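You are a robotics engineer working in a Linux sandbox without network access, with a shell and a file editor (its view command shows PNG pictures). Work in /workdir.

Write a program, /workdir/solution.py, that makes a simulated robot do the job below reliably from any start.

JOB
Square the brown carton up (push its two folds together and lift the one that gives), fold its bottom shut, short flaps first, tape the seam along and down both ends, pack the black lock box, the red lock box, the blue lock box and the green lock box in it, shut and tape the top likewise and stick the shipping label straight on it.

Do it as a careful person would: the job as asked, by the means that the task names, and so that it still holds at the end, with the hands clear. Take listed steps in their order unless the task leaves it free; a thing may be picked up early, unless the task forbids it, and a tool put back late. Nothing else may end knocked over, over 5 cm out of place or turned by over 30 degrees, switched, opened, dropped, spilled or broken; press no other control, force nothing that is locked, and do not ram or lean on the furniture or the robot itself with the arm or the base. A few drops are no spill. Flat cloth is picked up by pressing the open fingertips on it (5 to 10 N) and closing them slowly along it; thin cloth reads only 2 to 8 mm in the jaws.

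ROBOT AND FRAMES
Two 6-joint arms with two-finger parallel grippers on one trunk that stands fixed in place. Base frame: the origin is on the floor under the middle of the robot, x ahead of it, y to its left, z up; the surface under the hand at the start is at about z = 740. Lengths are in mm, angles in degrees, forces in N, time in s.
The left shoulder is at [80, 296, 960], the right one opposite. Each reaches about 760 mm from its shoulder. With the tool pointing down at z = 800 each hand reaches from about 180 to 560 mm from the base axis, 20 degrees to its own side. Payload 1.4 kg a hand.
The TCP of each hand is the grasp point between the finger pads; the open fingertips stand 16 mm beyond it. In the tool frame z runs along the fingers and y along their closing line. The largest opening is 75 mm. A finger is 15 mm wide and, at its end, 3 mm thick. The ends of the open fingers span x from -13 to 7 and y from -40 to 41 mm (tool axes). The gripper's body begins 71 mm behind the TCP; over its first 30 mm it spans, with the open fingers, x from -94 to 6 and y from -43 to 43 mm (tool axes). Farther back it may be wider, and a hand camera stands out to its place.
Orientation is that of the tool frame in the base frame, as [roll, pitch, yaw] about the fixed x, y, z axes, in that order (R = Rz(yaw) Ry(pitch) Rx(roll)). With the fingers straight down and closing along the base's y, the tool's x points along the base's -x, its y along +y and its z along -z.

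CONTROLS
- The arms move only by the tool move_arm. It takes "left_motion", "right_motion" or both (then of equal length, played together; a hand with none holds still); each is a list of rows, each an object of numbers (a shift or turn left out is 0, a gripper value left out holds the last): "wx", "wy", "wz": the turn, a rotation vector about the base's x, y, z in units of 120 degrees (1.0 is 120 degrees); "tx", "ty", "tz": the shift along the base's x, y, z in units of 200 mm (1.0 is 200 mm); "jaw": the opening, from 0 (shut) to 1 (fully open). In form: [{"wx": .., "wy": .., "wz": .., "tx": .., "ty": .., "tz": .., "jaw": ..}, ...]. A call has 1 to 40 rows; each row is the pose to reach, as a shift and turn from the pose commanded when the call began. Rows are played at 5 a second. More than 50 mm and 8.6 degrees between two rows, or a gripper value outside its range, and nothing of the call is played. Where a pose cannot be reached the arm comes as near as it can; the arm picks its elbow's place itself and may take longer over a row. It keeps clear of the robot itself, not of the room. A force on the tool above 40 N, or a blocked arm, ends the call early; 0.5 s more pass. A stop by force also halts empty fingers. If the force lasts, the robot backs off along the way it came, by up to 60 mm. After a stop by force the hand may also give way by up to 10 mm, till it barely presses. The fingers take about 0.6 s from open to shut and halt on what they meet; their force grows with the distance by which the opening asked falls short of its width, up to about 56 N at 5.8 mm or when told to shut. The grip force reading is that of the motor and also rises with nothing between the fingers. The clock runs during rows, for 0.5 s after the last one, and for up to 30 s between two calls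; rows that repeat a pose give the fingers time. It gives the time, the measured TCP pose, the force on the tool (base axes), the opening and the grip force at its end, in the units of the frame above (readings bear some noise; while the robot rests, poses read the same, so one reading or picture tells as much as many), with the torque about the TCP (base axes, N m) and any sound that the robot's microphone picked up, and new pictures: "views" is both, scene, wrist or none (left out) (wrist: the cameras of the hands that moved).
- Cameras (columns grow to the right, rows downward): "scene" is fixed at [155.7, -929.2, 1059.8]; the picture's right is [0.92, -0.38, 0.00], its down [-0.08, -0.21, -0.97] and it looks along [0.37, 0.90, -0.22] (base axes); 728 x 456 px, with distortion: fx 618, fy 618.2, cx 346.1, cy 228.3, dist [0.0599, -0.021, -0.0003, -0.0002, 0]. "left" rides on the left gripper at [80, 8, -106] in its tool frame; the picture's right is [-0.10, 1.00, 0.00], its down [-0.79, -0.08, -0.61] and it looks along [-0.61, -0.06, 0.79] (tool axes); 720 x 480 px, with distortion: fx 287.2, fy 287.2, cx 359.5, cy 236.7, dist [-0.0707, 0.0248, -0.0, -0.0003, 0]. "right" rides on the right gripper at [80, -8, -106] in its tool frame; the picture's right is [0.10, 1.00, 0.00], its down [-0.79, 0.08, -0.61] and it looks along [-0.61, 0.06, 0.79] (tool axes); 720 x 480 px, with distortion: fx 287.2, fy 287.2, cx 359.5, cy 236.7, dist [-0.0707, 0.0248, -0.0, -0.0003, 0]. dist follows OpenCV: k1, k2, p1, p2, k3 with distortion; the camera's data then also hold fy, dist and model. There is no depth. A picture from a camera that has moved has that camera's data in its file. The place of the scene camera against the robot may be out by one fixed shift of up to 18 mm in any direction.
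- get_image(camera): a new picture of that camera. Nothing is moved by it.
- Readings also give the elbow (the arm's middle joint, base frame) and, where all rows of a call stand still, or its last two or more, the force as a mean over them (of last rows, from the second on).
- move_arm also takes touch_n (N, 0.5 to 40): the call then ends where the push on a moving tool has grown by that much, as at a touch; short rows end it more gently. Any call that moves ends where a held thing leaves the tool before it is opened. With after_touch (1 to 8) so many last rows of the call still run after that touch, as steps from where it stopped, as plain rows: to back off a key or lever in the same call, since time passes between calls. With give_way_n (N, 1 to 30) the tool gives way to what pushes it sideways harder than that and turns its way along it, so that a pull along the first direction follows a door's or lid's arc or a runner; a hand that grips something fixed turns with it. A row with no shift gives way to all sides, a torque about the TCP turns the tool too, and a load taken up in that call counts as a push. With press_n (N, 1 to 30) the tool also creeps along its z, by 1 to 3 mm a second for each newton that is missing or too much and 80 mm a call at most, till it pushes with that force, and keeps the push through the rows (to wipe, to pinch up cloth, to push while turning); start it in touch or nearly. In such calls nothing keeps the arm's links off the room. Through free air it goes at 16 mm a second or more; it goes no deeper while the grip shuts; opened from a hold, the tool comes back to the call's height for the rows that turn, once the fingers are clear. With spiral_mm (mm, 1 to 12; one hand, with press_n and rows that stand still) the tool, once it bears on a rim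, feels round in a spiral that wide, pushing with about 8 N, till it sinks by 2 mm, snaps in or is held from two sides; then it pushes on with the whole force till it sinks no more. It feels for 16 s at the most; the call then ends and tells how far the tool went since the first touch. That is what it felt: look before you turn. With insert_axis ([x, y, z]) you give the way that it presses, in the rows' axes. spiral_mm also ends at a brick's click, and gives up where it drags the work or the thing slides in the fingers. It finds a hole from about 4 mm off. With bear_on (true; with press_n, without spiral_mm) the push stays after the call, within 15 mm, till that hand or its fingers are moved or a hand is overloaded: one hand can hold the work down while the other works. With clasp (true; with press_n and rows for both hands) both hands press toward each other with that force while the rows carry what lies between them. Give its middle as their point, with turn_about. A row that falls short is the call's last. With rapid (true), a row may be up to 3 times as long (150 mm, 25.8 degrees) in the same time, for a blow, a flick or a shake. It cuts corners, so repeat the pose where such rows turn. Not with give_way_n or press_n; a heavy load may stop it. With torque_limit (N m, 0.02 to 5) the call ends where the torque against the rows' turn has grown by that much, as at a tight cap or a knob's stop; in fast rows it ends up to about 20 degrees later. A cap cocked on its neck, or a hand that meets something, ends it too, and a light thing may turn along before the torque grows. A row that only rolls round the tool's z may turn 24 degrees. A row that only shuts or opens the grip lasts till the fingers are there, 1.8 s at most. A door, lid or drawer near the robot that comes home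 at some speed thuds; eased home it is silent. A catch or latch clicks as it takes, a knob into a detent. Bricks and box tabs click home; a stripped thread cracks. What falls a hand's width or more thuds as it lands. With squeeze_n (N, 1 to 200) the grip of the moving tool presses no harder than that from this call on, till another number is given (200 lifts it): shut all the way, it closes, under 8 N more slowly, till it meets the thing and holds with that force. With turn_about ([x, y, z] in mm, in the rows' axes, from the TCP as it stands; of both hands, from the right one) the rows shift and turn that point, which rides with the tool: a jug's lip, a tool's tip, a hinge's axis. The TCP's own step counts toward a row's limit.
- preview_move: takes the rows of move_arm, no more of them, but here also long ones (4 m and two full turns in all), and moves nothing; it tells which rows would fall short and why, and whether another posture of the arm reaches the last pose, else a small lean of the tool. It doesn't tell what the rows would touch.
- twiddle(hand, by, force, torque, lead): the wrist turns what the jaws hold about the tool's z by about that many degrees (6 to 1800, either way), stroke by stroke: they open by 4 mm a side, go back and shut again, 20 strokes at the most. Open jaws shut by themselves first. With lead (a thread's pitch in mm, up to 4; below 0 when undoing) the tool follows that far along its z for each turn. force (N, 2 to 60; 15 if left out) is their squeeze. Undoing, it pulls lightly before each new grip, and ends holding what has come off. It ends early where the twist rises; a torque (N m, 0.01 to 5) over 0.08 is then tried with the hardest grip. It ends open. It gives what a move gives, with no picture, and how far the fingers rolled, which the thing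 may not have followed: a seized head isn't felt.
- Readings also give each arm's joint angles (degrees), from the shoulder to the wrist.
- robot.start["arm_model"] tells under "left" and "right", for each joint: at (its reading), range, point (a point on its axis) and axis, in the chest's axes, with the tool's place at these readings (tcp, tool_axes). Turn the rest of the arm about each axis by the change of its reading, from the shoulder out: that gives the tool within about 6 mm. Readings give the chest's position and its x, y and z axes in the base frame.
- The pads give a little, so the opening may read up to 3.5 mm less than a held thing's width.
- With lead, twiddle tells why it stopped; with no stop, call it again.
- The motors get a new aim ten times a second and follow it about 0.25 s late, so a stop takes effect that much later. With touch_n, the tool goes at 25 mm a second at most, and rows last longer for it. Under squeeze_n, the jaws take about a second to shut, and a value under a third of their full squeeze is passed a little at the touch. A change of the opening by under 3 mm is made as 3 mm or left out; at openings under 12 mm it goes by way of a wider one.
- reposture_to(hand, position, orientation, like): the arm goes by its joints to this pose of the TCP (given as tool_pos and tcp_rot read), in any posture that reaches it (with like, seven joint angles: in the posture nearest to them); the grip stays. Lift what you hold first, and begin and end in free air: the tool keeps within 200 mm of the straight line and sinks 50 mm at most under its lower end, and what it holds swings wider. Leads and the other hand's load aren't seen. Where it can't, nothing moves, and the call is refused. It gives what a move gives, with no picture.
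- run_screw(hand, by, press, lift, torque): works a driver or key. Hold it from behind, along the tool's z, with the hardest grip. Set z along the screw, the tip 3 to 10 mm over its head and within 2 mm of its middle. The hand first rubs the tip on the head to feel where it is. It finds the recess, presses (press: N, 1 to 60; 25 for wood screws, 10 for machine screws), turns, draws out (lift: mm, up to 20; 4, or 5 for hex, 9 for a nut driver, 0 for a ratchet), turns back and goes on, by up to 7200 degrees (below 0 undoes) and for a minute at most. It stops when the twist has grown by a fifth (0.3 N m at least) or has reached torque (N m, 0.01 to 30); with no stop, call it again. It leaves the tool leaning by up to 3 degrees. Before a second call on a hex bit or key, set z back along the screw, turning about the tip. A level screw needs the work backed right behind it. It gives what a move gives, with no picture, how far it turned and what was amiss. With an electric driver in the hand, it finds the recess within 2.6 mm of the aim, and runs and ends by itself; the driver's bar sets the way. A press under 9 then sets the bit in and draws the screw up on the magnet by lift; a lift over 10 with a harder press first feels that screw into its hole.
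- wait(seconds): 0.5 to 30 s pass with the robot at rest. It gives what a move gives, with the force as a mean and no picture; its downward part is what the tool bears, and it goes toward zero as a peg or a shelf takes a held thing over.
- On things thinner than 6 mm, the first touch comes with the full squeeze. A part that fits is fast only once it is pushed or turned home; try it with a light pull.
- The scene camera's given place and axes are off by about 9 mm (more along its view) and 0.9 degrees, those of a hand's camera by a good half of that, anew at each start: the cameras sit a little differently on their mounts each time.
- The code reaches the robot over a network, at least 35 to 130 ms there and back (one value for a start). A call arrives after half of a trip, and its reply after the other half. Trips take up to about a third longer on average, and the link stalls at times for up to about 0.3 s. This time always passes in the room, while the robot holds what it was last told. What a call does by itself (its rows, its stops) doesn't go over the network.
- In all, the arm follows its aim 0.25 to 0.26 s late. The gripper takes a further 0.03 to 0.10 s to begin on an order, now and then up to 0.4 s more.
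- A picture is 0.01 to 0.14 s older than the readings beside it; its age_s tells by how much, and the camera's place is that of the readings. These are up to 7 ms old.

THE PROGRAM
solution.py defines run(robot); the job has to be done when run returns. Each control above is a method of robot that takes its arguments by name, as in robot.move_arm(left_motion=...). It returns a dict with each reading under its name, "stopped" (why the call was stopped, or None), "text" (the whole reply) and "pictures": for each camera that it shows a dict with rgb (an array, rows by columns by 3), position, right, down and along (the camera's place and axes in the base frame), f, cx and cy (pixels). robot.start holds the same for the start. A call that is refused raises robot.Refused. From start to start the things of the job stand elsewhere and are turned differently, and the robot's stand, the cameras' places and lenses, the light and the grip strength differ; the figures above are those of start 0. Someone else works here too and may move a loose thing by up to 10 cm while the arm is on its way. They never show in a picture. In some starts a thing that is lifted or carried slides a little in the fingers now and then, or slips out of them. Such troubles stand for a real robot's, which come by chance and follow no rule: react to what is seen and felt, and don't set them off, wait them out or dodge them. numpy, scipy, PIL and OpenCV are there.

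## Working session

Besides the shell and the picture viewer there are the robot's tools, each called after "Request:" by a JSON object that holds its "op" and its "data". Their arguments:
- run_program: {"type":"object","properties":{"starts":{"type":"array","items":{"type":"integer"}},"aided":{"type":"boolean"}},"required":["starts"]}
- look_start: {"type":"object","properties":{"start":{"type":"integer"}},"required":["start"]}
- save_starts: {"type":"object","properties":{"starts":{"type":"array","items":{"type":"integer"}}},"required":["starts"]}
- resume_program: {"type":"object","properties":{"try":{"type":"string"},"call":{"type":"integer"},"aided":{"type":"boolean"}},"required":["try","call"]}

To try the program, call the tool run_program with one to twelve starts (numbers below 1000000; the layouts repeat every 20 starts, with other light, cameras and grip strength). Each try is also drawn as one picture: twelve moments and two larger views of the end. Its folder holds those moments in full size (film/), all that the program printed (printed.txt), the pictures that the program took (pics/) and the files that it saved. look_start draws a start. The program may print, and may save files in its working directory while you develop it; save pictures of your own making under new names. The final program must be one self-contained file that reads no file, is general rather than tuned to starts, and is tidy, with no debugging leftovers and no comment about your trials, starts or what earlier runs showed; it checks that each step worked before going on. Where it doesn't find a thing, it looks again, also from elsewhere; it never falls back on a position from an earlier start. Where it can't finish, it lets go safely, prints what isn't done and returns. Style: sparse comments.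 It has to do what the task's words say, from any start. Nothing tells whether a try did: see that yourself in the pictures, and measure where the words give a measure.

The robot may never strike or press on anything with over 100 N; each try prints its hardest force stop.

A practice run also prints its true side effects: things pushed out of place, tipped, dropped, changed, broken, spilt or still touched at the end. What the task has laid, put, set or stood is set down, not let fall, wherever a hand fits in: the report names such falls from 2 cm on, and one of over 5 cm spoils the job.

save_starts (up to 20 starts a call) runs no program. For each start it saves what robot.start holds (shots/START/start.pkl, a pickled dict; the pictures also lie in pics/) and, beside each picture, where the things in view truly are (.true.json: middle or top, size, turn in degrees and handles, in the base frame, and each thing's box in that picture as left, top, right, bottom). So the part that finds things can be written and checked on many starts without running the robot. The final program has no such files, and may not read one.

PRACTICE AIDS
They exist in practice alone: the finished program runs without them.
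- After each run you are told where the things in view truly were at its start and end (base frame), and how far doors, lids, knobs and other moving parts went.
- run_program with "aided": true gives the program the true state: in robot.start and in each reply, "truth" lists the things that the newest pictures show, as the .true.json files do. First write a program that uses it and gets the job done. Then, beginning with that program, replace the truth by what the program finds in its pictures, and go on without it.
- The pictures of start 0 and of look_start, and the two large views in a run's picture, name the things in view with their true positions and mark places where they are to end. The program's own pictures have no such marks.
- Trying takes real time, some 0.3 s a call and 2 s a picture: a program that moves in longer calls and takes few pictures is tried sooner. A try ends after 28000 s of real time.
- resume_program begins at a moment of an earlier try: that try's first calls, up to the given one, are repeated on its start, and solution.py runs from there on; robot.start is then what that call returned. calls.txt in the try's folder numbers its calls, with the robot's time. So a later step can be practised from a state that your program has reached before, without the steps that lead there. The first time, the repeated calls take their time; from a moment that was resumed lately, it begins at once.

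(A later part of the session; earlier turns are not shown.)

```bash
cd /workdir/dev; cat vision.py sight.py
```

```text
TABLE, FLOOR = 740., 7.


def finger_hulls(width):
    out = []
    for s in (1, -1):
        y = s * width / 2
        out.append(np.array([[x, y + s * t, z] for x, t, z in (
            (5, 0, 17), (-8, 0, 17), (5, 3, 17), (-8, 3, 17), (8, 0, -66), (8, 29, -66), (-60, 0, -60), (-60, 29, -60))]))
    return out


class View:
    """One picture with its camera's pose in the base frame."""

    def __init__(self, pic, hand=None, read=None, width=75.):
        U, _, Vt = np.linalg.svd(np.c_[pic['right'], pic['down'], pic['along']])
        self.told = pose(pic['position'], U @ Vt)
        self.T = self.told
        self.rgb = np.ascontiguousarray(pic['rgb'][..., :3])
        self.f = np.array([pic['f'], pic.get('fy', pic['f'])])
        self.c = np.array([pic['cx'], pic['cy']])
        self.dist = np.array(pic.get('dist', [0] * 5), float)
        self.hand, self.read = hand, read
        self.free = np.full(self.rgb.shape[:2], 255, np.uint8)
        if hand:
            self.hide(read, finger_hulls(width), 7)
            self.free[355:] = 0

    @cached_property
    def tone(self):
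        """Log red and log blue against green, with the grey gripper as the neutral, and log brightness."""
        c = np.log(cv2.GaussianBlur(self.rgb[:360].astype(np.float32), (0, 0), .7) + 4)
        cast = np.log(self.rgb[400:440, 250:470].mean((0, 1), dtype=np.float32) + 4)
        c -= cast - cast[1]
        return (1000 * np.dstack([c[..., 0] - c[..., 1], c[..., 2] - c[..., 1], c.mean(2)])).astype(np.int16)

    def tones(self, P):
        tone, seen = self.sample(P, self.tone)
        return tone * np.float32(.001), seen

    def sight(self, P):
        """From the camera to these points, and a pixel's size there."""
        d = P - self.T[:3, 3]
        return d, norm(d, axis=-1) / self.f[0]

    def hide_balls(self, P, r):
        for u, size in zip(self.project(P), r / self.sight(P)[1]):
            cv2.circle(self.free, tuple(u.astype(int).tolist()), int(1.2 * size + 2), 0, -1)

    def hide(self, T, hulls, margin=0):
        for pts in hulls:
            P = apply(T, pts)
            a = np.linspace(0, 1, 9)[:, None, None, None]
            u = self.project((P[:, None] * a + P[None] * (1 - a)).reshape(-1, 3))
            u = u[u[:, 0] > -5e3]
            if len(u) > 2:
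                hull = cv2.convexHull(u.astype(np.int32))
                cv2.fillConvexPoly(self.free, hull, 0)
                if margin:
                    cv2.polylines(self.free, [hull], True, 0, 2 * margin)

    def project(self, P):
        Q = (np.asarray(P, float) - self.T[:3, 3]) @ self.T[:3, :3]
        x = Q[..., :2] / np.maximum(Q[..., 2:], 1)
        r2 = (x * x).sum(-1, keepdims=True)
        k = self.dist
        u = x * (1 + r2 * (k[0] + r2 * k[1])) * self.f + self.c
        u[(r2[..., 0] > (5 if self.hand else 1.3)) | (Q[..., 2] < 10)] = -1e4
        return u

    def rays(self, u):
        K = np.array([[self.f[0], 0, self.c[0]], [0, self.f[1], self.c[1]], [0, 0, 1]])
        x = cv2.undistortPointsIter(np.asarray(u, float).reshape(-1, 1, 2), K, self.dist, None, None, (3, 30, 1e-6))[:, 0]
        return np.c_[x, np.ones(len(x))] @ self.T[:3, :3].T

    def sample(self, P, image=None):
        u = self.project(P).astype(np.float32)
        shape = u.shape[:-1]
        u = u.reshape(-1, shape[-1], 2)
        val = cv2.remap(self.rgb if image is None else image, u, None, cv2.INTER_LINEAR)
        return val.reshape(shape + val.shape[2:]), cv2.remap(self.free, u, None, cv2.INTER_NEAREST).reshape(shape) > 0


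def level_grid(z, step, lo=(50, -700), hi=(950, 560)):
    x, y = np.meshgrid(np.arange(lo[0], hi[0], step), np.arange(hi[1], lo[1], -step))
    return np.dstack([x, y, np.full(x.shape, z)]).astype(float)


def features(view, grid, sift):
    grey, seen = view.sample(grid, cv2.cvtColor(view.rgb, cv2.COLOR_RGB2GRAY))
    grey = (255 * (grey / 255.) ** .7).astype(np.uint8)
    keys, desc = sift.detectAndCompute(grey, cv2.erode(seen.astype(np.uint8), np.ones((11, 11))))
    if len(keys) < 10:
        return None
    pt = np.array([k.pt for k in keys]) - .25
    P = grid[0, 0] + pt[:, :1] * (grid[0, 1] - grid[0, 0]) + pt[:, 1:] * (grid[1, 0] - grid[0, 0])
    Q = apply(inv(view.T), P)
    return P, Q[:, :2] / Q[:, 2:], desc


def feature_tracks(views):
    grid, sift, matcher = level_grid(765, 1.2), cv2.SIFT_create(1200, contrastThreshold=.015), cv2.BFMatcher()
    found = [features(v, grid, sift) for v in views]
    group = {}
    for i, a in enumerate(found):
        for j, b in enumerate(found[:i]):
            if a is None or b is None:
                continue
            pairs = np.array([(m.queryIdx, m.trainIdx) for m, n in matcher.knnMatch(a[2], b[2], 2)
                              if m.distance < .72 * n.distance], int).reshape(-1, 2)
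            pairs = pairs[np.linalg.norm(a[0][pairs[:, 0]] - b[0][pairs[:, 1]], axis=1) < 160]
            if len(pairs) < 12:
                continue
            good = cv2.findEssentialMat(a[1][pairs[:, 0]], b[1][pairs[:, 1]], np.eye(3), cv2.RANSAC, .999, .003)[1]
            if good is None or good.sum() < 10:
                continue
            for m, n in pairs[good.ravel() > 0]:
                both = group.get((i, m), {(i, m)}) | group.get((j, n), {(j, n)})
                if len({k for k, _ in both}) == len(both):
                    group.update({k: both for k in both})
    tracks = [sorted(t) for k, t in group.items() if k == min(t) and len(t) >= 3]
    cam = np.array([i for t in tracks for i, _ in t], int)
    point = np.array([n for n, t in enumerate(tracks) for _ in t], int)
    seen = np.array([found[i][1][k] for t in tracks for i, k in t])
    return cam, point, seen, np.array([np.mean([found[i][0][k] for i, k in t], 0) for t in tracks])


def known_levels(P, usable):
    """Heights of the points that lie on the box tops or the label, NaN for the others."""
    levels = np.array([TABLE + 36, TABLE + 75.3])
    slopes = np.radians(np.arange(-2.4, 2.5, .2))
    best = (-1, None)
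    for a in slopes:
        for b in slopes:
            z = P[:, 2] - a * (P[:, 0] - 450) - b * (P[:, 1] - 100)
            off = np.abs(z[None, :, None] - np.arange(-20, 20, .7)[:, None, None] - levels)
            score = (np.exp(-off.min(2) ** 2 / 3) * usable).sum(1)
            if score.max() > best[0]:
                best = (score.max(), off[score.argmax()])
    return np.where(usable & (best[1].min(1) < 2.5), levels[best[1].argmin(1)], np.nan)


def calibrate(views, arms):
    """Bundle adjustment of the hand pictures, with the cameras tied to the arm models."""
    cam, point, seen, P = feature_tracks(views)
    if len(P) < 60:
        return None
    n, m, k = len(views), len(P), len(ArmModel.MEAN)
    slack = np.zeros((n, 6))
    spread = np.r_[ArmModel.SPREAD, ArmModel.SPREAD, np.tile([.12] * 3 + [.6] * 3, n)]
    level = np.full(m, np.nan)
    M, G, drift = np.c_[np.zeros((6 * n, 2 * k)), np.eye(6 * n)], np.zeros((n, 3, 2 * k + 6 * n)), np.zeros((n, 3))
    share = np.array([[v.hand == h for v in views] for h in HANDS], float)
    share /= share.sum(1, keepdims=True)
    for it in range(40):
        for i, v in enumerate(views):
            arm = arms[v.hand]
            T, tip = arm.camera(v.read, v.told), arm.true(v.read)[:3, 3]
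            drift[i] = tip - v.read[:3, 3]
            for j in range(k if it % 10 == 0 else 0):
                arm.par[j] += .01
                B, column = arm.camera(v.read, v.told), HANDS.index(v.hand) * k + j
                G[i, :, column] = 100 * (arm.true(v.read)[:3, 3] - tip)
                arm.par[j] -= .01
                M[6 * i:6 * i + 6, column] = 100 * np.r_[rotvec(B[:3, :3] @ T[:3, :3].T), B[:3, 3] - T[:3, 3]]
            v.T = pose(T[:3, 3] + slack[i, 3:], turn(slack[i, :3]) @ T[:3, :3])
        T = np.array([v.T for v in views])[cam]
        D = P[point] - T[:, :3, 3]
        Q = np.einsum('nij,ni->nj', T[:, :3, :3], D)
        Q[:, 2] = np.maximum(Q[:, 2], 30)
        r = 287 * (Q[:, :2] / Q[:, 2:] - seen)
        w = 6 / (1 + (r * r).sum(1) / max(.5, 25 * .8 ** it) ** 2)
        Jq = np.zeros((len(r), 2, 3))
        Jq[:, 0, 0] = Jq[:, 1, 1] = 287 / Q[:, 2]
        Jq[:, :, 2] = -287 * Q[:, :2] / Q[:, 2:] ** 2
        Jp = Jq @ T[:, :3, :3].transpose(0, 2, 1)
        Jc = np.concatenate([np.radians(np.cross(Jp, D[:, None])), -Jp], 2)
        Wc, Wp = (w[:, None, None] * J.transpose(0, 2, 1) for J in (Jc, Jp))
        U, V, W = np.zeros((n, 6, n, 6)), np.tile(np.eye(3) * 1e-4, (m, 1, 1)), np.zeros((n, 6, m, 3))
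        gc, gp = np.zeros((n, 6)), np.zeros((m, 3))
        np.add.at(U, (cam, slice(None), cam), Wc @ Jc)
        np.add.at(V, point, Wp @ Jp)
        W[cam, :, point] = Wc @ Jp
        np.add.at(gc, cam, (Wc @ r[..., None])[..., 0])
        np.add.at(gp, point, (Wp @ r[..., None])[..., 0])
        sound = np.bincount(point, np.linalg.norm(r, axis=1) < 1.2, m) >= 3
        if it == 26:
            level = known_levels(P, sound)
        dz = np.nan_to_num(P[:, 2] - level)
        wz = np.isfinite(level) / (1 + dz ** 2 / max(1, 15 * .6 ** (it - 26)) ** 2)
        V[:, 2, 2] += wz
        gp[:, 2] += wz * dz
        V, W = np.linalg.inv(V), W.reshape(6 * n, m, 3)
        WV = np.einsum('apj,pjk->apk', W, V).reshape(6 * n, -1)
        W = W.reshape(6 * n, -1)
        H = M.T @ (U.reshape(6 * n, -1) - WV @ W.T) @ M + np.diag(spread ** -2)
        mean = np.einsum('hn,nij->hij', share, G).reshape(6, -1) / 5
        H += mean.T @ mean
        off = np.concatenate([arms[h].par - ArmModel.MEAN for h in HANDS] + [slack.ravel()])
        step = -np.linalg.solve(H, M.T @ (gc.ravel() - WV @ gp.ravel()) + off / spread ** 2 + mean.T @ (share @ drift).ravel() / 5)
        P = P - np.einsum('pjk,pk->pj', V, gp + (W.T @ M @ step).reshape(m, 3))
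        for i, h in enumerate(HANDS):
            arms[h].par += step[i * k:i * k + k]
        slack += step[2 * k:].reshape(n, 6)
    good = np.linalg.norm(r, axis=1) < 1.2
    return {'points': P[sound], 'levelled': np.isfinite(level).sum(), 'per view': np.bincount(cam, good, n), 'fit': good.mean(),
            'doubt': np.sqrt(np.diag(np.linalg.inv(H)))[:2 * k].reshape(2, k), 'slack': slack}


class Plan(View):
    """What most pictures show on one level, as seen from straight above."""

    def __init__(self, views, z, step=2.):
        self.grid, self.step = level_grid(z, step, (-80, -800), (900, 520)), step
        weights = np.zeros((5,) + self.grid.shape[:2], np.float32)
        tones = np.zeros(weights.shape + (3,), np.int16)
        for view in views:
            tone, seen = view.sample(self.grid, view.tone)
            steep = seen / ((self.grid - view.T[:3, 3]) ** 2).sum(-1) * (view.T[2, 3] - z)
            i, j = np.nonzero(steep > weights.min(0))
            slot = weights[:, i, j].argmin(0)
            weights[slot, i, j], tones[slot, i, j] = steep[i, j], tone[i, j]
        tones = np.where(weights[..., None] > 0, tones, np.take_along_axis(tones, weights.argmax(0)[None, ..., None], 0))
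        self.tone, self.free = np.sort(tones, 0)[2], (weights.max(0) > 0).astype(np.uint8)

    def project(self, P):
        return (P[..., :2] - self.grid[0, 0, :2]) / [self.step, -self.step]

    def sight(self, P):
        return 0 * P - 1e4 * Z, np.full(P.shape[:-1], self.step)


def ramp(x, zero, one):
    return np.clip((x - zero) / (one - zero), 0, 1)


def like_card(t):
    return ramp(t[..., 0] - t[..., 1], .18, .36) * ramp(np.abs(t[..., 0] + .62 * t[..., 1]), .2, .1)


def like_paper(t):
    return ramp(np.hypot(t[..., 0], t[..., 1] + .05), .3, .12)


def like_tape(t):
    return ramp(t[..., 0] - t[..., 1], 0, .3)


def like_blue(t):
    return ramp(t[..., 1] - t[..., 0], .12, .32) * ramp(t[..., 1], -.02, .06)


def like_table(t):
    return ramp(t[..., 0], -.04, -.09) * ramp(t[..., 0], -.4, -.3) * ramp(t[..., 1], .06, 0)


def contrast(inner, outer):
    return np.sqrt(((inner - outer) ** 2) @ np.array([3, 3, 1], np.float32))


class Shape:
    """A thing as convex faces that follow from some values (first x, y, yaw), each face with the colour to be expected on it."""

    def __init__(self, faces, likes, step, doubt=(30, 30, 20)):
        self.faces = faces if callable(faces) else lambda p: apply(place(p), np.array(faces))
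        self.likes, self.step, self.doubt = likes, step, np.array(doubt, float)

    def likeness(self, face, inner, outer):
        like = lambda t: np.choose(np.minimum(face, len(self.likes) - 1), [f(t) for f in self.likes])
        return like(inner) * (inner[..., 2] > outer[..., 2] if self.likes[0] is like_paper else 1 - .7 * like(outer))

    def rims(self, view, faces, spacing):
        """Points on the outlines in view: each one's face, its weights of the corners, and the way out across the line of sight."""
        count, corners = faces.shape[:2]
        edges = np.roll(faces, -1, 1) - faces
        parts = np.maximum(norm(edges, axis=-1) / spacing + .5, 1).astype(int).ravel()
        first = np.repeat(np.arange(len(parts)), parts)
        share = np.concatenate([(np.arange(n) + .5) / n for n in parts])[:, None]
        face, eye = first // corners, np.eye(count * corners)
        W = eye[first] * (1 - share) + eye[face * corners + (first + 1) % corners] * share
        P = W @ faces.reshape(-1, 3)
        ray = unit(view.sight(P)[0])
        out = unit(np.cross(edges.reshape(-1, 3)[first], ray) + 1e-9)
        lean = (out * (P - faces.mean(1)[face])).sum(1)
        out *= np.sign(lean)[:, None]
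        P = P + 3 * out
        normals = unit(np.cross(edges[:, 0], edges[:, corners // 4]))
        back = (P @ normals.T - (faces[:, 0] * normals).sum(1)) / (ray @ normals.T + 1e-9)
        Q = P[:, None] - back[..., None] * ray[:, None]
        within = ((Q[:, :, None] - faces) * np.cross(normals[:, None], edges)).sum(-1).min(-1) > 0
        kind = np.minimum(np.arange(count), len(self.likes) - 1)
        keep = ~(within & (back > np.where(kind[face, None] == kind, -20, 8))).any(1) & (np.abs(lean) > 2)
        return face[keep], W[keep], out[keep]

    def search(self, views, guess, span, turns, count=1):
        """The best places and yaws on a grid round a guess."""
        shifts = np.transpose(combinations(*[np.arange(-(s // self.step), s // self.step + 1) * self.step for s in np.broadcast_to(span, 2)], [0.]))
        scores = np.zeros((len(turns), len(shifts)))
        for row, angle in zip(scores, turns):
            faces = self.faces(guess + angle * (np.arange(len(guess)) == 2))
            for view in views:
                face, W, out = self.rims(view, faces, 4 * self.step)
                P = W @ faces.reshape(-1, 3)
                for k in range(0, len(shifts) if len(P) else 0, 4000):
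                    (inner, a), (outer, b) = [view.tones(P + s * self.step * out + shifts[k:k + 4000, None]) for s in (-.8, .8)]
                    row[k:k + 4000] += (self.likeness(face, inner, outer) * np.tanh(2 * contrast(inner, outer)) * (a & b)).mean(1)
        found = []
        for n in range(count):
            i, j = np.unravel_index(scores.argmax(), scores.shape)
            found.append(guess + np.r_[shifts[j, :2], turns[i], np.zeros(len(guess) - 3)])
            scores[:, norm(shifts - shifts[j], axis=1) < 35] = -1
        return found

    def fit(self, views, guess):
        """Draws the outlines onto the edges in the pictures. Gives the values, the share of the outline in view that was met, and the length met."""
        p, spacing = np.array(guess, float), min(self.step, 8)
        across = np.linspace(-1, 1, 33)[:, None]
        for reach in np.geomspace(1.3 * self.step, 2, 5):
            faces, rows = self.faces(p), []
            for view in views:
                face, W, out = self.rims(view, faces, spacing)
                if not len(face):
                    continue
                P = W @ faces.reshape(-1, 3)
                pixel = view.sight(P)[1]
                t, half = (reach + pixel) * across, np.maximum(pixel, reach / 14)
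                (deep, _), (inner, a), (outer, b), (beyond, _) = [view.tones(P + (t + s * half)[..., None] * out) for s in (-2.2, -1, 1, 2.2)]
                edge = contrast(inner, outer) * self.likeness(face, deep, beyond)
                peak = np.argmax(np.sqrt(edge) * (1 - .5 * across ** 2), 0), np.arange(len(P))
                crest = np.maximum(edge - .7 * edge[peak], 0) * (np.abs(t - t[peak]) < 2 * half)
                target = (P * out).sum(1) + (crest * t).sum(0) / (crest.sum(0) + 1e-9)
                strength = ramp(edge[peak], .04, .3) * (peak[0] % 32 > 0)
                rows.append([x[(a & b)[10:23].all(0)] for x in (W, out, target, strength, .4 + .6 * pixel)])
            if sum(len(r[0]) for r in rows) < 6:
                return p, 0., 0.
            W, out, target, strength, noise = map(np.concatenate, zip(*rows))
            miss = lambda p: (W @ self.faces(p).reshape(-1, 3) * out).sum(1) - target
            J = np.array([miss(p + d) - miss(p - d) for d in .5 * np.eye(len(p))]).T
            for width in reach / np.array([1, 2, 3, 5]):
                r = miss(p)
                w = strength / (noise + width / 3) ** 2 / (1 + (r / (noise + width)) ** 2) ** 2 / 2
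                p = p - np.linalg.solve(J.T * w @ J + np.diag(self.doubt ** -2), J.T @ (w * r) + (p - guess) / self.doubt ** 2)
        met = ramp(strength, 0, .4) * ramp(np.abs(miss(p)) / noise, 4, 2)
        return p, met.mean(), met.sum() * spacing

    def spot(self, views, guess, least, span=120, turns=np.arange(-48, 49, 6), right=lambda p: True):
        """The values that fit best, near a guess or else within a span of it; None where too little of the outline is met."""
        guess = np.array(guess, float)
        fits = [self.fit(views, guess)]
        if fits[0][1] < (1 + least[0]) / 2 or fits[0][2] < least[1] or not right(fits[0][0]):
            fits += [self.fit(views, p) for p in self.search(views, guess, span, turns, 4)]
        fits = [f for f in fits if right(f[0])]
        self.fits = fits  # dev
        fits = [f for f in fits if f[1] > least[0] and f[2] > least[1]]
        return max(fits, key=lambda f: f[1] * f[2])[0] if fits else None

    def stays(self, views, known):
        """Whether pictures from close by agree with the known values."""
        p, share, length = Shape(self.faces, self.likes, self.step, np.r_[4, 4, 2, self.doubt[3:] / 6]).fit(views, known)
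        self.fits = [(p, share, length)]  # dev
        print('   stays', (p - known)[:3], round(share, 2), round(length))  # dev
        return share > .6 and length > 250 and norm((p - known)[:3] * [1, 1, 2]) < 9

    def carried(self, views, F, doubt, slips):
        """The true pose of a thing in the hand that should be at F and may have slipped by one of the given amounts."""
        local = self.faces(np.zeros(3)) - TABLE * Z
        moved = lambda p: F @ pose(p[:3], turn(p[3:]))
        free = Shape(lambda p: apply(moved(p), local), self.likes, self.step, doubt)
        p, share, length = max((free.fit(views, np.array(slip, float)) for slip in slips), key=lambda f: f[1] * f[2])
        return moved(p), share, length


def place(p, z=TABLE):
    return pose([p[0], p[1], z], turn(Z, p[2]))


def placing(T):
    return np.array([T[0, 3], T[1, 3], bearing(T[:3, 0])])


def rectangle(x0, x1, y0, y1, z=0.):
    return np.array([[x0, y0, z], [x1, y0, z], [x1, y1, z], [x0, y1, z]], float)


def ring(corners, parts=4):
    return np.linspace(corners, np.roll(corners, -1, 0), parts, endpoint=False, axis=1).reshape(-1, 3)


def circle(x, y, z, radius):
    return np.array([[x, y, z] + radius * heading(a) for a in np.arange(16) * 22.5])


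BOX_TOP = Shape([rectangle(-43, 43, -23.3, 23.3, 36)], [like_paper], 5)
PACKED_TOP = Shape([rectangle(-43, 43, -23.3, 23.3, 36 + FLOOR)], [like_paper], 5)
LABEL_TOP = Shape([rectangle(-38, 38, -57, 57, 75)], [like_paper], 6)
STUCK_LABEL = Shape([rectangle(-38, 38, -57, 57, 95)], [like_paper], 6)
HELD_LABEL = Shape([[[-38, *a], [38, *a], [38, *b], [-38, *b]] for a, b in (((-15, 0), (18, -1)), ((18, -1), (50, -6)), ((50, -6), (97, -17)))], [like_paper], 6)
FLAT_CARTON = Shape([rectangle(-119, 119, -40, 109, 9), rectangle(-122, 122, -261, -40, 11)], [like_card], 12)
AJAR_CARTONS = [Shape([[[-119, y, z], [119, y, z], [119, 109, 7], [-119, 109, 7]], rectangle(-122, 122, y - 221, y, z), rectangle(-122, 122, -110, 109, 3)],
                      [like_card], 12) for y, z in ((-39, 24), (-36, 40), (-30, 60), (-20, 82))]
GUN_HANDLE = [ring(rectangle(-154, -24, -29, -10, z)) for z in (46, 15)] + [ring(rectangle(-154, -24, 15, 46, y)[:, [0, 2, 1]]) for y in (-29, -10)]
GUN_FACES = np.array([circle(35, 7, 6, 55.3), circle(35, 7, 54, 55.3), circle(35, 7, 54, 37.2)] + GUN_HANDLE)
GUN = Shape(GUN_FACES[[1, 2, 3, 5, 6]], [like_tape, like_blue], 8)
OVERTURNED = pose(27 * Z, turn(Y, -4) @ turn(X, 180)) @ pose(-29 * Z)
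GUN_PLATE = Shape([apply(OVERTURNED, [[-41, 22, 0], [67, 22, 0], [151, -47, 0], [143, -53, 0], [-38, -34, 0]])], [like_paper], 7)
ON_EDGE = [pose([0, -29, z], turn(X, -90) @ turn(Z, angle)) for z, angle in ((48.5, -22), (86.5, 49.7), (46, 186.4))]
GUN_RESTS = [(GUN, pose(), .65), (GUN_PLATE, OVERTURNED, .9)] + [(Shape(apply(R, GUN_FACES), [like_tape, like_tape, like_blue], 8), R, .65) for R in ON_EDGE]
LEAFLET = Shape([[[-210, -98, 2], [210, -98, 2], [210, 52, 262], [-210, 52, 262]]], [like_paper], 18)
BOX_TONES = {'black': (0, 0), 'red': (.75, -.05), 'blue': (-.33, .45), 'green': (-.45, -.27)}


def box_colour(views, B):
    border = apply(B, ring(rectangle(-45.5, 45.5, -26, 26, 36), 10))[None]
    tones = np.concatenate([t[m] for t, m in (v.tones(border) for v in views)] + [np.zeros((1, 3))])
    return min(BOX_TONES, key=lambda c: np.median(norm(tones[:, :2] - BOX_TONES[c], axis=1)))


def table_outline(plan):
    mask = cv2.morphologyEx(((like_table(plan.tone / 1000) > .5) & (plan.free > 0)).astype(np.uint8), cv2.MORPH_OPEN, np.ones((9, 9)))
    count, parts, stats, _ = cv2.connectedComponentsWithStats(mask)
    large = np.isin(parts, 1 + np.flatnonzero(stats[1:, cv2.CC_STAT_AREA] > 4000))
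    return cv2.convexHull(plan.grid[large][:, :2].astype(np.float32))
```

```bash
cd /workdir/dev; cat find.py
```

```text
LONG, WIDE, TALL, FLAP, CARD = 223., 153., 91., 75., 3.5
SIDES, WORK_YAW = (0, 90, 180, 270), 39
OPEN, SHUT = (0, 0, 0, 0), (90, 90, 90, 90)


def carton_pose(x, y, yaw, height=None):
    """The middle of the carton's walls, z toward the end that is worked on: standing, or (no height) lying with that end toward the robot."""
    if height is None:
        return pose([x, y, TABLE + (WIDE + CARD) / 2], turn(Z, yaw) @ turn(Y, -90))
    return pose([x, y, TABLE + height], turn(Z, yaw))


def flap_pose(side, angle):
    """A flap's frame in the carton's: origin on its crease, z toward its edge, x outward. Side is the wall's bearing."""
    across, up = (WIDE / 2, TALL / 2) if side % 180 == 0 else (LONG / 2, TALL / 2 - CARD)
    return pose(R=turn(Z, side)) @ pose([across, 0, up], turn(-Y, angle))


def outline(below):
    return np.transpose(combinations([-WIDE / 2 - 2, WIDE / 2 + 2], [-LONG / 2 - 2, LONG / 2 + 2], [-TALL / 2 - below, TALL / 2 + FLAP]))


def carton_blocks(K, flaps, below):
    blocks = {'carton inside': block(K, [-WIDE / 2, -LONG / 2, -TALL / 2 - below], [WIDE / 2, LONG / 2, TALL / 2])}
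    for side, angle in zip(SIDES, flaps):
        half = (LONG if side % 180 == 0 else WIDE) / 2
        blocks[f'carton wall {side}'] = block(K @ flap_pose(side, 0), [-2, -half, -TALL - below], [2, half, 0])
        blocks[f'carton flap {side:03}'] = block(K @ flap_pose(side, angle), [-2, 2 - half, 0], [2, half - 2, FLAP])
    return blocks


def carton_shape(lying, below, shut=False):
    """Values: x, y, yaw, how far the walls are out of square, and the angles of the four flaps."""
    def faces(p):
        c, s = np.cos(np.radians(p[3])), np.sin(np.radians(p[3]))
        out = []
        for side, angle in zip(SIDES, p[4:]):
            half, F = (LONG if side % 180 == 0 else WIDE) / 2, flap_pose(side, 0)
            low = F[2, 3] + TALL / 2 + below - CARD * (side % 180 > 0 and below == FLAP)
            out += [apply(F, rectangle(-low, 0, -half - 1.5, half + 1.5, CARD / 2)[:, ::-1]),
                    apply(flap_pose(side, angle), rectangle(0, FLAP, 2 - half, half - 2, CARD / 2 * shut)[:, ::-1])]
        K = shifted(carton_pose(*p[:3]), (c - 1) * WIDE / 2 * Z) if lying else carton_pose(*p[:3], TALL / 2 + below)
        return apply(K, np.array(out) @ np.array([[c, s, 0], Y, Z]))
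    return Shape(faces, [like_card], 12, [30, 30, 15, 15 if lying else 3 if below == FLAP else .5] + [2 if shut else 12] * 4)


def merit(fit):
    return fit[1] ** 2 * fit[2]


LOOKS = ((330, 330, 1010, 0, 12, 0, 0), (300, 400, 1000, 40, 15, 0, 0), (330, 300, 980, -50, 20, 0, 0), (400, 330, 950, -75, 40, 0, 0),
         (380, 200, 930, -17, 5, 0, 100), (430, 200, 980, -20, 30, -25, 0), (500, 100, 940, -24, 45, 0, 90), (380, 60, 960, -30, 20, 10, 0),
         (320, 120, 1030, -10, 30, 0, 0), (420, 120, 960, 35, 25, 0, 0), (370, 40, 920, -40, 5, 0, -100), (480, 40, 940, -32, 45, 0, -90),
         (330, 240, 920, 0, 25, -30, 0), (370, 440, 990, 25, 5, 0, 0), (190, 530, 1020, 55, 2, 0, 0))
BOX = np.array([95., 56., 36.])
COLOURS = ('black', 'red', 'blue', 'green')


class Seeing(Body):
    """Knows where the things are, and looks for them."""

    def __init__(self, robot):
        super().__init__(robot)
        self.carton, self.taped, self.packed = None, 0, []

    def seen(self, past_load=True):
        views = [self.view(h) for h in HANDS if h in self.reply.get('pictures', {})]
        for view in views:
            arm, other = self.arms[view.hand], self.other(view.hand)
            view.hide_balls(*other.balls(other.now))
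            if past_load:
                view.hide_balls(apply(arm.now, arm.held[:, :3]), arm.held[:, 3] + 6)
        return views

    def sweep(self, looks):
        views = []
        for i in range(len(looks)):
            goals = {}
            for h, k in (('right', i), ('left', (i + len(looks) // 2) % len(looks))):
                x, y, z, yaw, tilt, side, roll = looks[k]
                s = SIDE[h]
                T = pose([60, 300 * s, 0], turn(Z, -s * np.arange(0, 81, 4))) @ pose([x - 60, (y - 300) * s, z], facing(yaw * s, tilt, side * s, roll * s))
                goals[h] = T[np.argmax(block_gap(*self.arms[h].balls(T, 0), *self.blocks['wall']) > 5)]
            self.travel(**goals, hold=2, jaw={h: 0 for h in HANDS}, views='wrist')
            views += self.seen()
        return views

    def survey(self):
        """Pictures of the table from many sides, which also tell how the arms truly stand."""
        self.blocks['unknown'] = block(pose(), [-500, -900, 0], [900, 900, TABLE + 110])
        self.blocks['wall'] = block(pose(), [-500, 410, 0], [1500, 900, 2000])
        views = self.seen()
        for looks in (LOOKS, np.add(LOOKS, [-25, 10, -10, 8, 5, 0, 0])[::2]):
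            views += self.sweep(looks)
            missing = self.take_stock(views) if calibrate(views, self.arms) else ['table']
            if not missing:
                del self.blocks['unknown']
                self.find_gun()
                self.home = self.gun
                return views
        raise Failed('not found: ' + ', '.join(missing))

    def take_stock(self, views):
        def found(shape, z, middle, span, turns, least, count=1):
            plan = Plan(views, TABLE + z)
            fits = [shape.fit([plan], p) for p in shape.search([plan], np.array(middle, float), span, turns, count)]
            return [p for p, share, length in sorted(fits, key=lambda f: f[2]) if share > least], plan

        self.top = table_outline(Plan(views, TABLE, 3.))
        corners = cv2.approxPolyDP(self.top, 15, True)[:, 0].astype(float)
        for a, b in zip(corners, np.roll(corners, -1, 0)):
            if norm(b - a) > 200 and abs(wrap(bearing(b - a) - 160)) < 45:
                self.blocks['wall'] = block(place([*a, bearing(b - a)]), [-1500, -500, 0], [1500, -8, 2000])
        self.boxes, self.label, self.flat, self.gun = {}, None, None, None
        for p in found(LABEL_TOP, 75, [540, 80, -90], (320, 400), np.arange(-90, 90, 7.5), .85, 2)[0]:
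            self.put_label(place(p))
        places, plan = found(BOX_TOP, 36, [480, 60, 0], (340, 420), np.arange(0, 180, 7.5), .85, 8)
        for p in places:
            if self.label is None or norm(p[:2] - self.label[:2, 3]) > 75:
                self.put_box(box_colour([plan], place(p)), place(p))
        for p in found(FLAT_CARTON, 10, [420, -80, 0], 240, np.arange(-90, 90, 5), .65)[0]:
            self.put_flat(place(p))
        for p in found(GUN, 52, [350, -400, 0], (350, 300), np.arange(-90, 90, 6), .4, 2)[0]:
            self.put_gun(place(p))
        some = [v for v in views if v.hand == 'right'][::2]
        p, share, length = LEAFLET.fit(views, LEAFLET.search(some, np.array([680, -320, -110.]), (250, 330), np.arange(-60, 61, 6))[0])
        if share > .4:
            self.blocks['leaflet'] = block(place(p) @ pose(-98 * Y, turn(X, -30)), [-212, 0, -5], [212, 150, 302])
            self.leaflet = place(p)  # dev
        things = {'label': self.label, 'carton': self.flat, 'tape gun': self.gun, **{c + ' box': self.boxes.get(c) for c in COLOURS}}
        return [name for name, F in things.items() if F is None]

    def on_table(self, P):
        """How far inside the table's edge these points lie."""
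        corners = self.top[:, 0].astype(float)
        inward = unit(np.roll(corners, -1, 0) - corners) @ [[0, 1], [-1, 0]]
        return (P[..., :2] @ inward.T - (corners * inward).sum(1)).min(-1)

    def watch(self, target, hands=HANDS, far=330., rise=55., swing=0.):
        """Pictures of a point, each from as near to the wanted distance and direction as there is room."""
        azimuth, height, roll, out = combinations(np.arange(-60, 61, 15), np.arange(35, 86, 10), np.arange(-60, 61, 20), [.7, .85, 1, 1.2])
        line, goals = turn(-Y, 17) @ Z, {}
        for h in hands:
            other, toward = self.other(h), bearing(target - [60, 300 * SIDE[h], 0])
            R = facing(toward + azimuth, 73 - height) @ turn(line, roll)
            T = pose(target, R) @ pose(-far * out[:, None] * line - [80, 8 * SIDE[h], -106])
            bonus = -np.abs(height - rise) / 3 - np.abs(azimuth - swing * SIDE[h]) / 8 - np.abs(roll) / 10 - 20 * np.abs(out - 1)
            with other.supposing(q=other.joints(goals[other.hand]) if goals else other.q):
                goals.update({h: T[i] for score, i in self.ranked(h, T[:, None], (), None, bonus, False, 40, 40)[:1]})
        if not goals:
            return []
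        self.travel(**goals, hold=2, views='wrist')
        return self.seen()

    def find(self, name, target, spot, views=(), hands=HANDS, far=330., wide=None):
        """What spot makes of the given pictures or of new ones from several sides; failing that, what wide makes of the table all round."""
        around = [target + 200 * heading(a) for a in range(0, 360, 60)]
        looks = [(spot, None)] + [(spot, (target, hands, far + more, *side)) for more, *side in ((0, 55), (70, 70, 30), (100, 45, -30))]
        for spot, look in looks + [(wide, (p, HANDS, far + 70, 65)) for p in around if wide and self.on_table(p) > 0]:
            views = self.watch(*look) if look else views
            for some in [views] * bool(views) + [[view] for view in views] * (len(views) > 1):
                found = spot(some)
                if found is not None:
                    return found
        raise Failed(f'the {name} cannot be found')

    def find_flat(self, views=()):
        """Like the other finders: true where the thing is still near the place that it was known at."""
        def spot(views):
            fits = []
            for shape in (FLAT_CARTON, *AJAR_CARTONS):
                p = shape.spot(views, placing(C), (.75, 450), 150, np.arange(-84, 85, 6))
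                fits += [] if p is None else [(*shape.fit(views, p), shape.faces(p)[..., 2].max() - TABLE)]
                if fits and fits[-1][1] > .86:
                    break
            print('   flat fits', [(f[0].round(), round(f[1], 2), round(f[2]), f[3]) for f in fits])  # dev
            return max(fits, key=merit, default=None)

        C = self.flat
        p, share, length, height = self.find('flat carton', apply(C, -75 * Y), spot, views, far=380.)
        self.put_flat(place(p), height)
        return near(C, self.flat, 12, 4)

    def find_box(self, colour, views=(), hands=HANDS):
        def spot(views, span=130):
            return BOX_TOP.spot(views, placing(B), (.8, 130), span, np.arange(-90, 90, 7.5), lambda p: box_colour(views, place(p)) == colour)

        B = self.boxes[colour]
        self.put_box(colour, place(self.find(colour + ' box', apply(B, 36 * Z), spot, views, hands, wide=lambda views: spot(views, 340))))
        return near(B, self.boxes[colour], 12, 8)

    def find_gun(self, views=()):
        def spot(views, span=130):
            fits = []
            for shape, rest, least in rests:
                p = shape.spot(views, placing(F), (least, 300), span, np.arange(-180, 180, 6), lambda p: self.on_table(p) > -20)
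                if p is not None:
                    p, share, length = shape.fit(views, p)
                    fits.append((share ** 3 * length, place(p) @ rest))
                    if share > .88 and near(F, fits[-1][1], 130, 20):
                        break
            return max(fits, key=lambda f: f[0])[1] if fits else None

        F = self.gun
        rests = sorted(GUN_RESTS, key=lambda r: -r[1][2, :3] @ F[2, :3])
        if not (views and rests[0][0].stays(views, placing(F @ inv(rests[0][1])))):
            self.put_gun(self.find('tape gun', apply(F, [-30, 0, 30]), spot, (), ('right',), 300., lambda views: spot(views, 340)))
        return near(F, self.gun, 10, 5)

    @property
    def overturned(self):
        return self.gun[2, 2] < -.5

    @property
    def lying(self):
        return self.carton[2, 2] < .5

    @property
    def shut(self):
        return min(self.flaps.values()) > 80

    @property
    def carton_place(self):
        return np.array([*self.carton[:2, 3], bearing(self.carton[:3, 1]) - 90])

    def put_fitted(self, p, lying, below):
        if not lying and abs(wrap(p[2] - WORK_YAW)) > 90:
            p = np.r_[p[:2], p[2] + 180, p[3], np.roll(p[4:], 2)]
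        self.shear = p[3]
        self.put_carton(carton_pose(*p[:3], None if lying else TALL / 2 + below), p[4:], below)

    def find_carton(self, views=(), hands=HANDS):
        K, guess = self.carton, [*self.carton_place, self.shear, *self.flaps.values()]
        shape = carton_shape(self.lying, self.below, self.shut)
        self.shape = shape  # dev
        if not (views and shape.stays(views, guess)):
            p = self.find('carton', K[:3, 3], lambda views: shape.spot(views, guess, (.6, 400)), (), hands, 380.)
            self.put_fitted(p, self.lying, self.below)
        return near(K, self.carton, 10, 4)

    def inspect_carton(self, upset=True):
        """Finds the carton however its flaps stand and, if it may have been upset, however it has come to rest."""
        below, postures = 2 if self.taped else FLAP, [(self.lying, self.below, self.flaps.values())]
        if upset:
            postures += [(False, below, flaps) for flaps in (OPEN, (0, 70, 0, 70), (45, 80, 45, 80))]
            postures += [] if self.packed else [(True, below, OPEN), (False, FLAP, SHUT)]

        def spot(views):
            fits = []
            for lying, below, flaps in postures:
                shape = carton_shape(lying, below, min(flaps) > 80)
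                p = shape.spot(views, [*self.carton_place, 0, *flaps], (.3, 300), 140)
                fits += [] if p is None else [(*shape.fit(views, p), lying, below)]
            best = max(fits, key=merit, default=(None, 0))
            for k in range(4, 8) if fits else ():
                tries = [np.where(np.arange(8) == k, angle, best[0]) for angle in (0, 22, 45, 68, 90)]
                best = max([best] + [(*carton_shape(*best[3:], min(p[4:]) > 80).fit(views, p), *best[3:]) for p in tries], key=merit)
            print('   inspect', self.count, [(round(f[1], 2), round(f[2])) for f in fits], best)  # dev
            return best if best[1] > .6 else None

        p, share, length, lying, below = self.find('carton', self.carton[:3, 3], spot, far=400.)
        self.put_fitted(p, lying, below)
        self.state()  # dev

    def arrive(self, goals, find, **options):
        """Travels to the goals and looks from there whether the thing to be handled is still in its place."""
        self.travel(**goals, hold=2, views='wrist', **options)
        if not find(self.seen()):
            return False
        away = {h: T for h, T in goals.items() if not near(self.arms[h].goal, T, 5, 5)}
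        if away:
            self.travel(**away, hold=2, views='wrist', **options)
        return True

    def put_box(self, colour, B):
        self.boxes[colour] = B
        self.blocks[colour] = block(B, BOX * [-.5, -.5, 0], BOX * [.5, .5, 1])

    def put_gun(self, F):
        self.gun = F
        self.blocks['gun roll'] = block(F, [-19, -47, 0], [89, 61, 58])
        self.blocks['gun handle'] = block(F, [-153, -31, 0], [0, -7, 48])
        self.blocks['gun head'] = block(F, [60, -64, 0], [154, -20, 58])

    def put_label(self, F):
        self.label = F
        self.blocks['feeder'] = block(F, [-60, -33, 0], [60, 86, 75])
        self.blocks['label'] = block(F, [-38, -57, 72], [38, 57, 76])

    def put_flat(self, C, height=11):
        self.flat = C
        self.blocks['carton'] = block(C, [-122, -262, 0], [122, 112, height + 2])

    def put_carton(self, K, flaps=OPEN, below=FLAP):
        for colour in self.packed:
            self.put_box(colour, K @ inv(self.carton) @ self.boxes[colour])
        self.carton, self.flaps, self.below = K, dict(zip(SIDES, flaps)), below
        self.blocks.pop('carton', None)
        self.blocks.update(carton_blocks(K, flaps, below))
```

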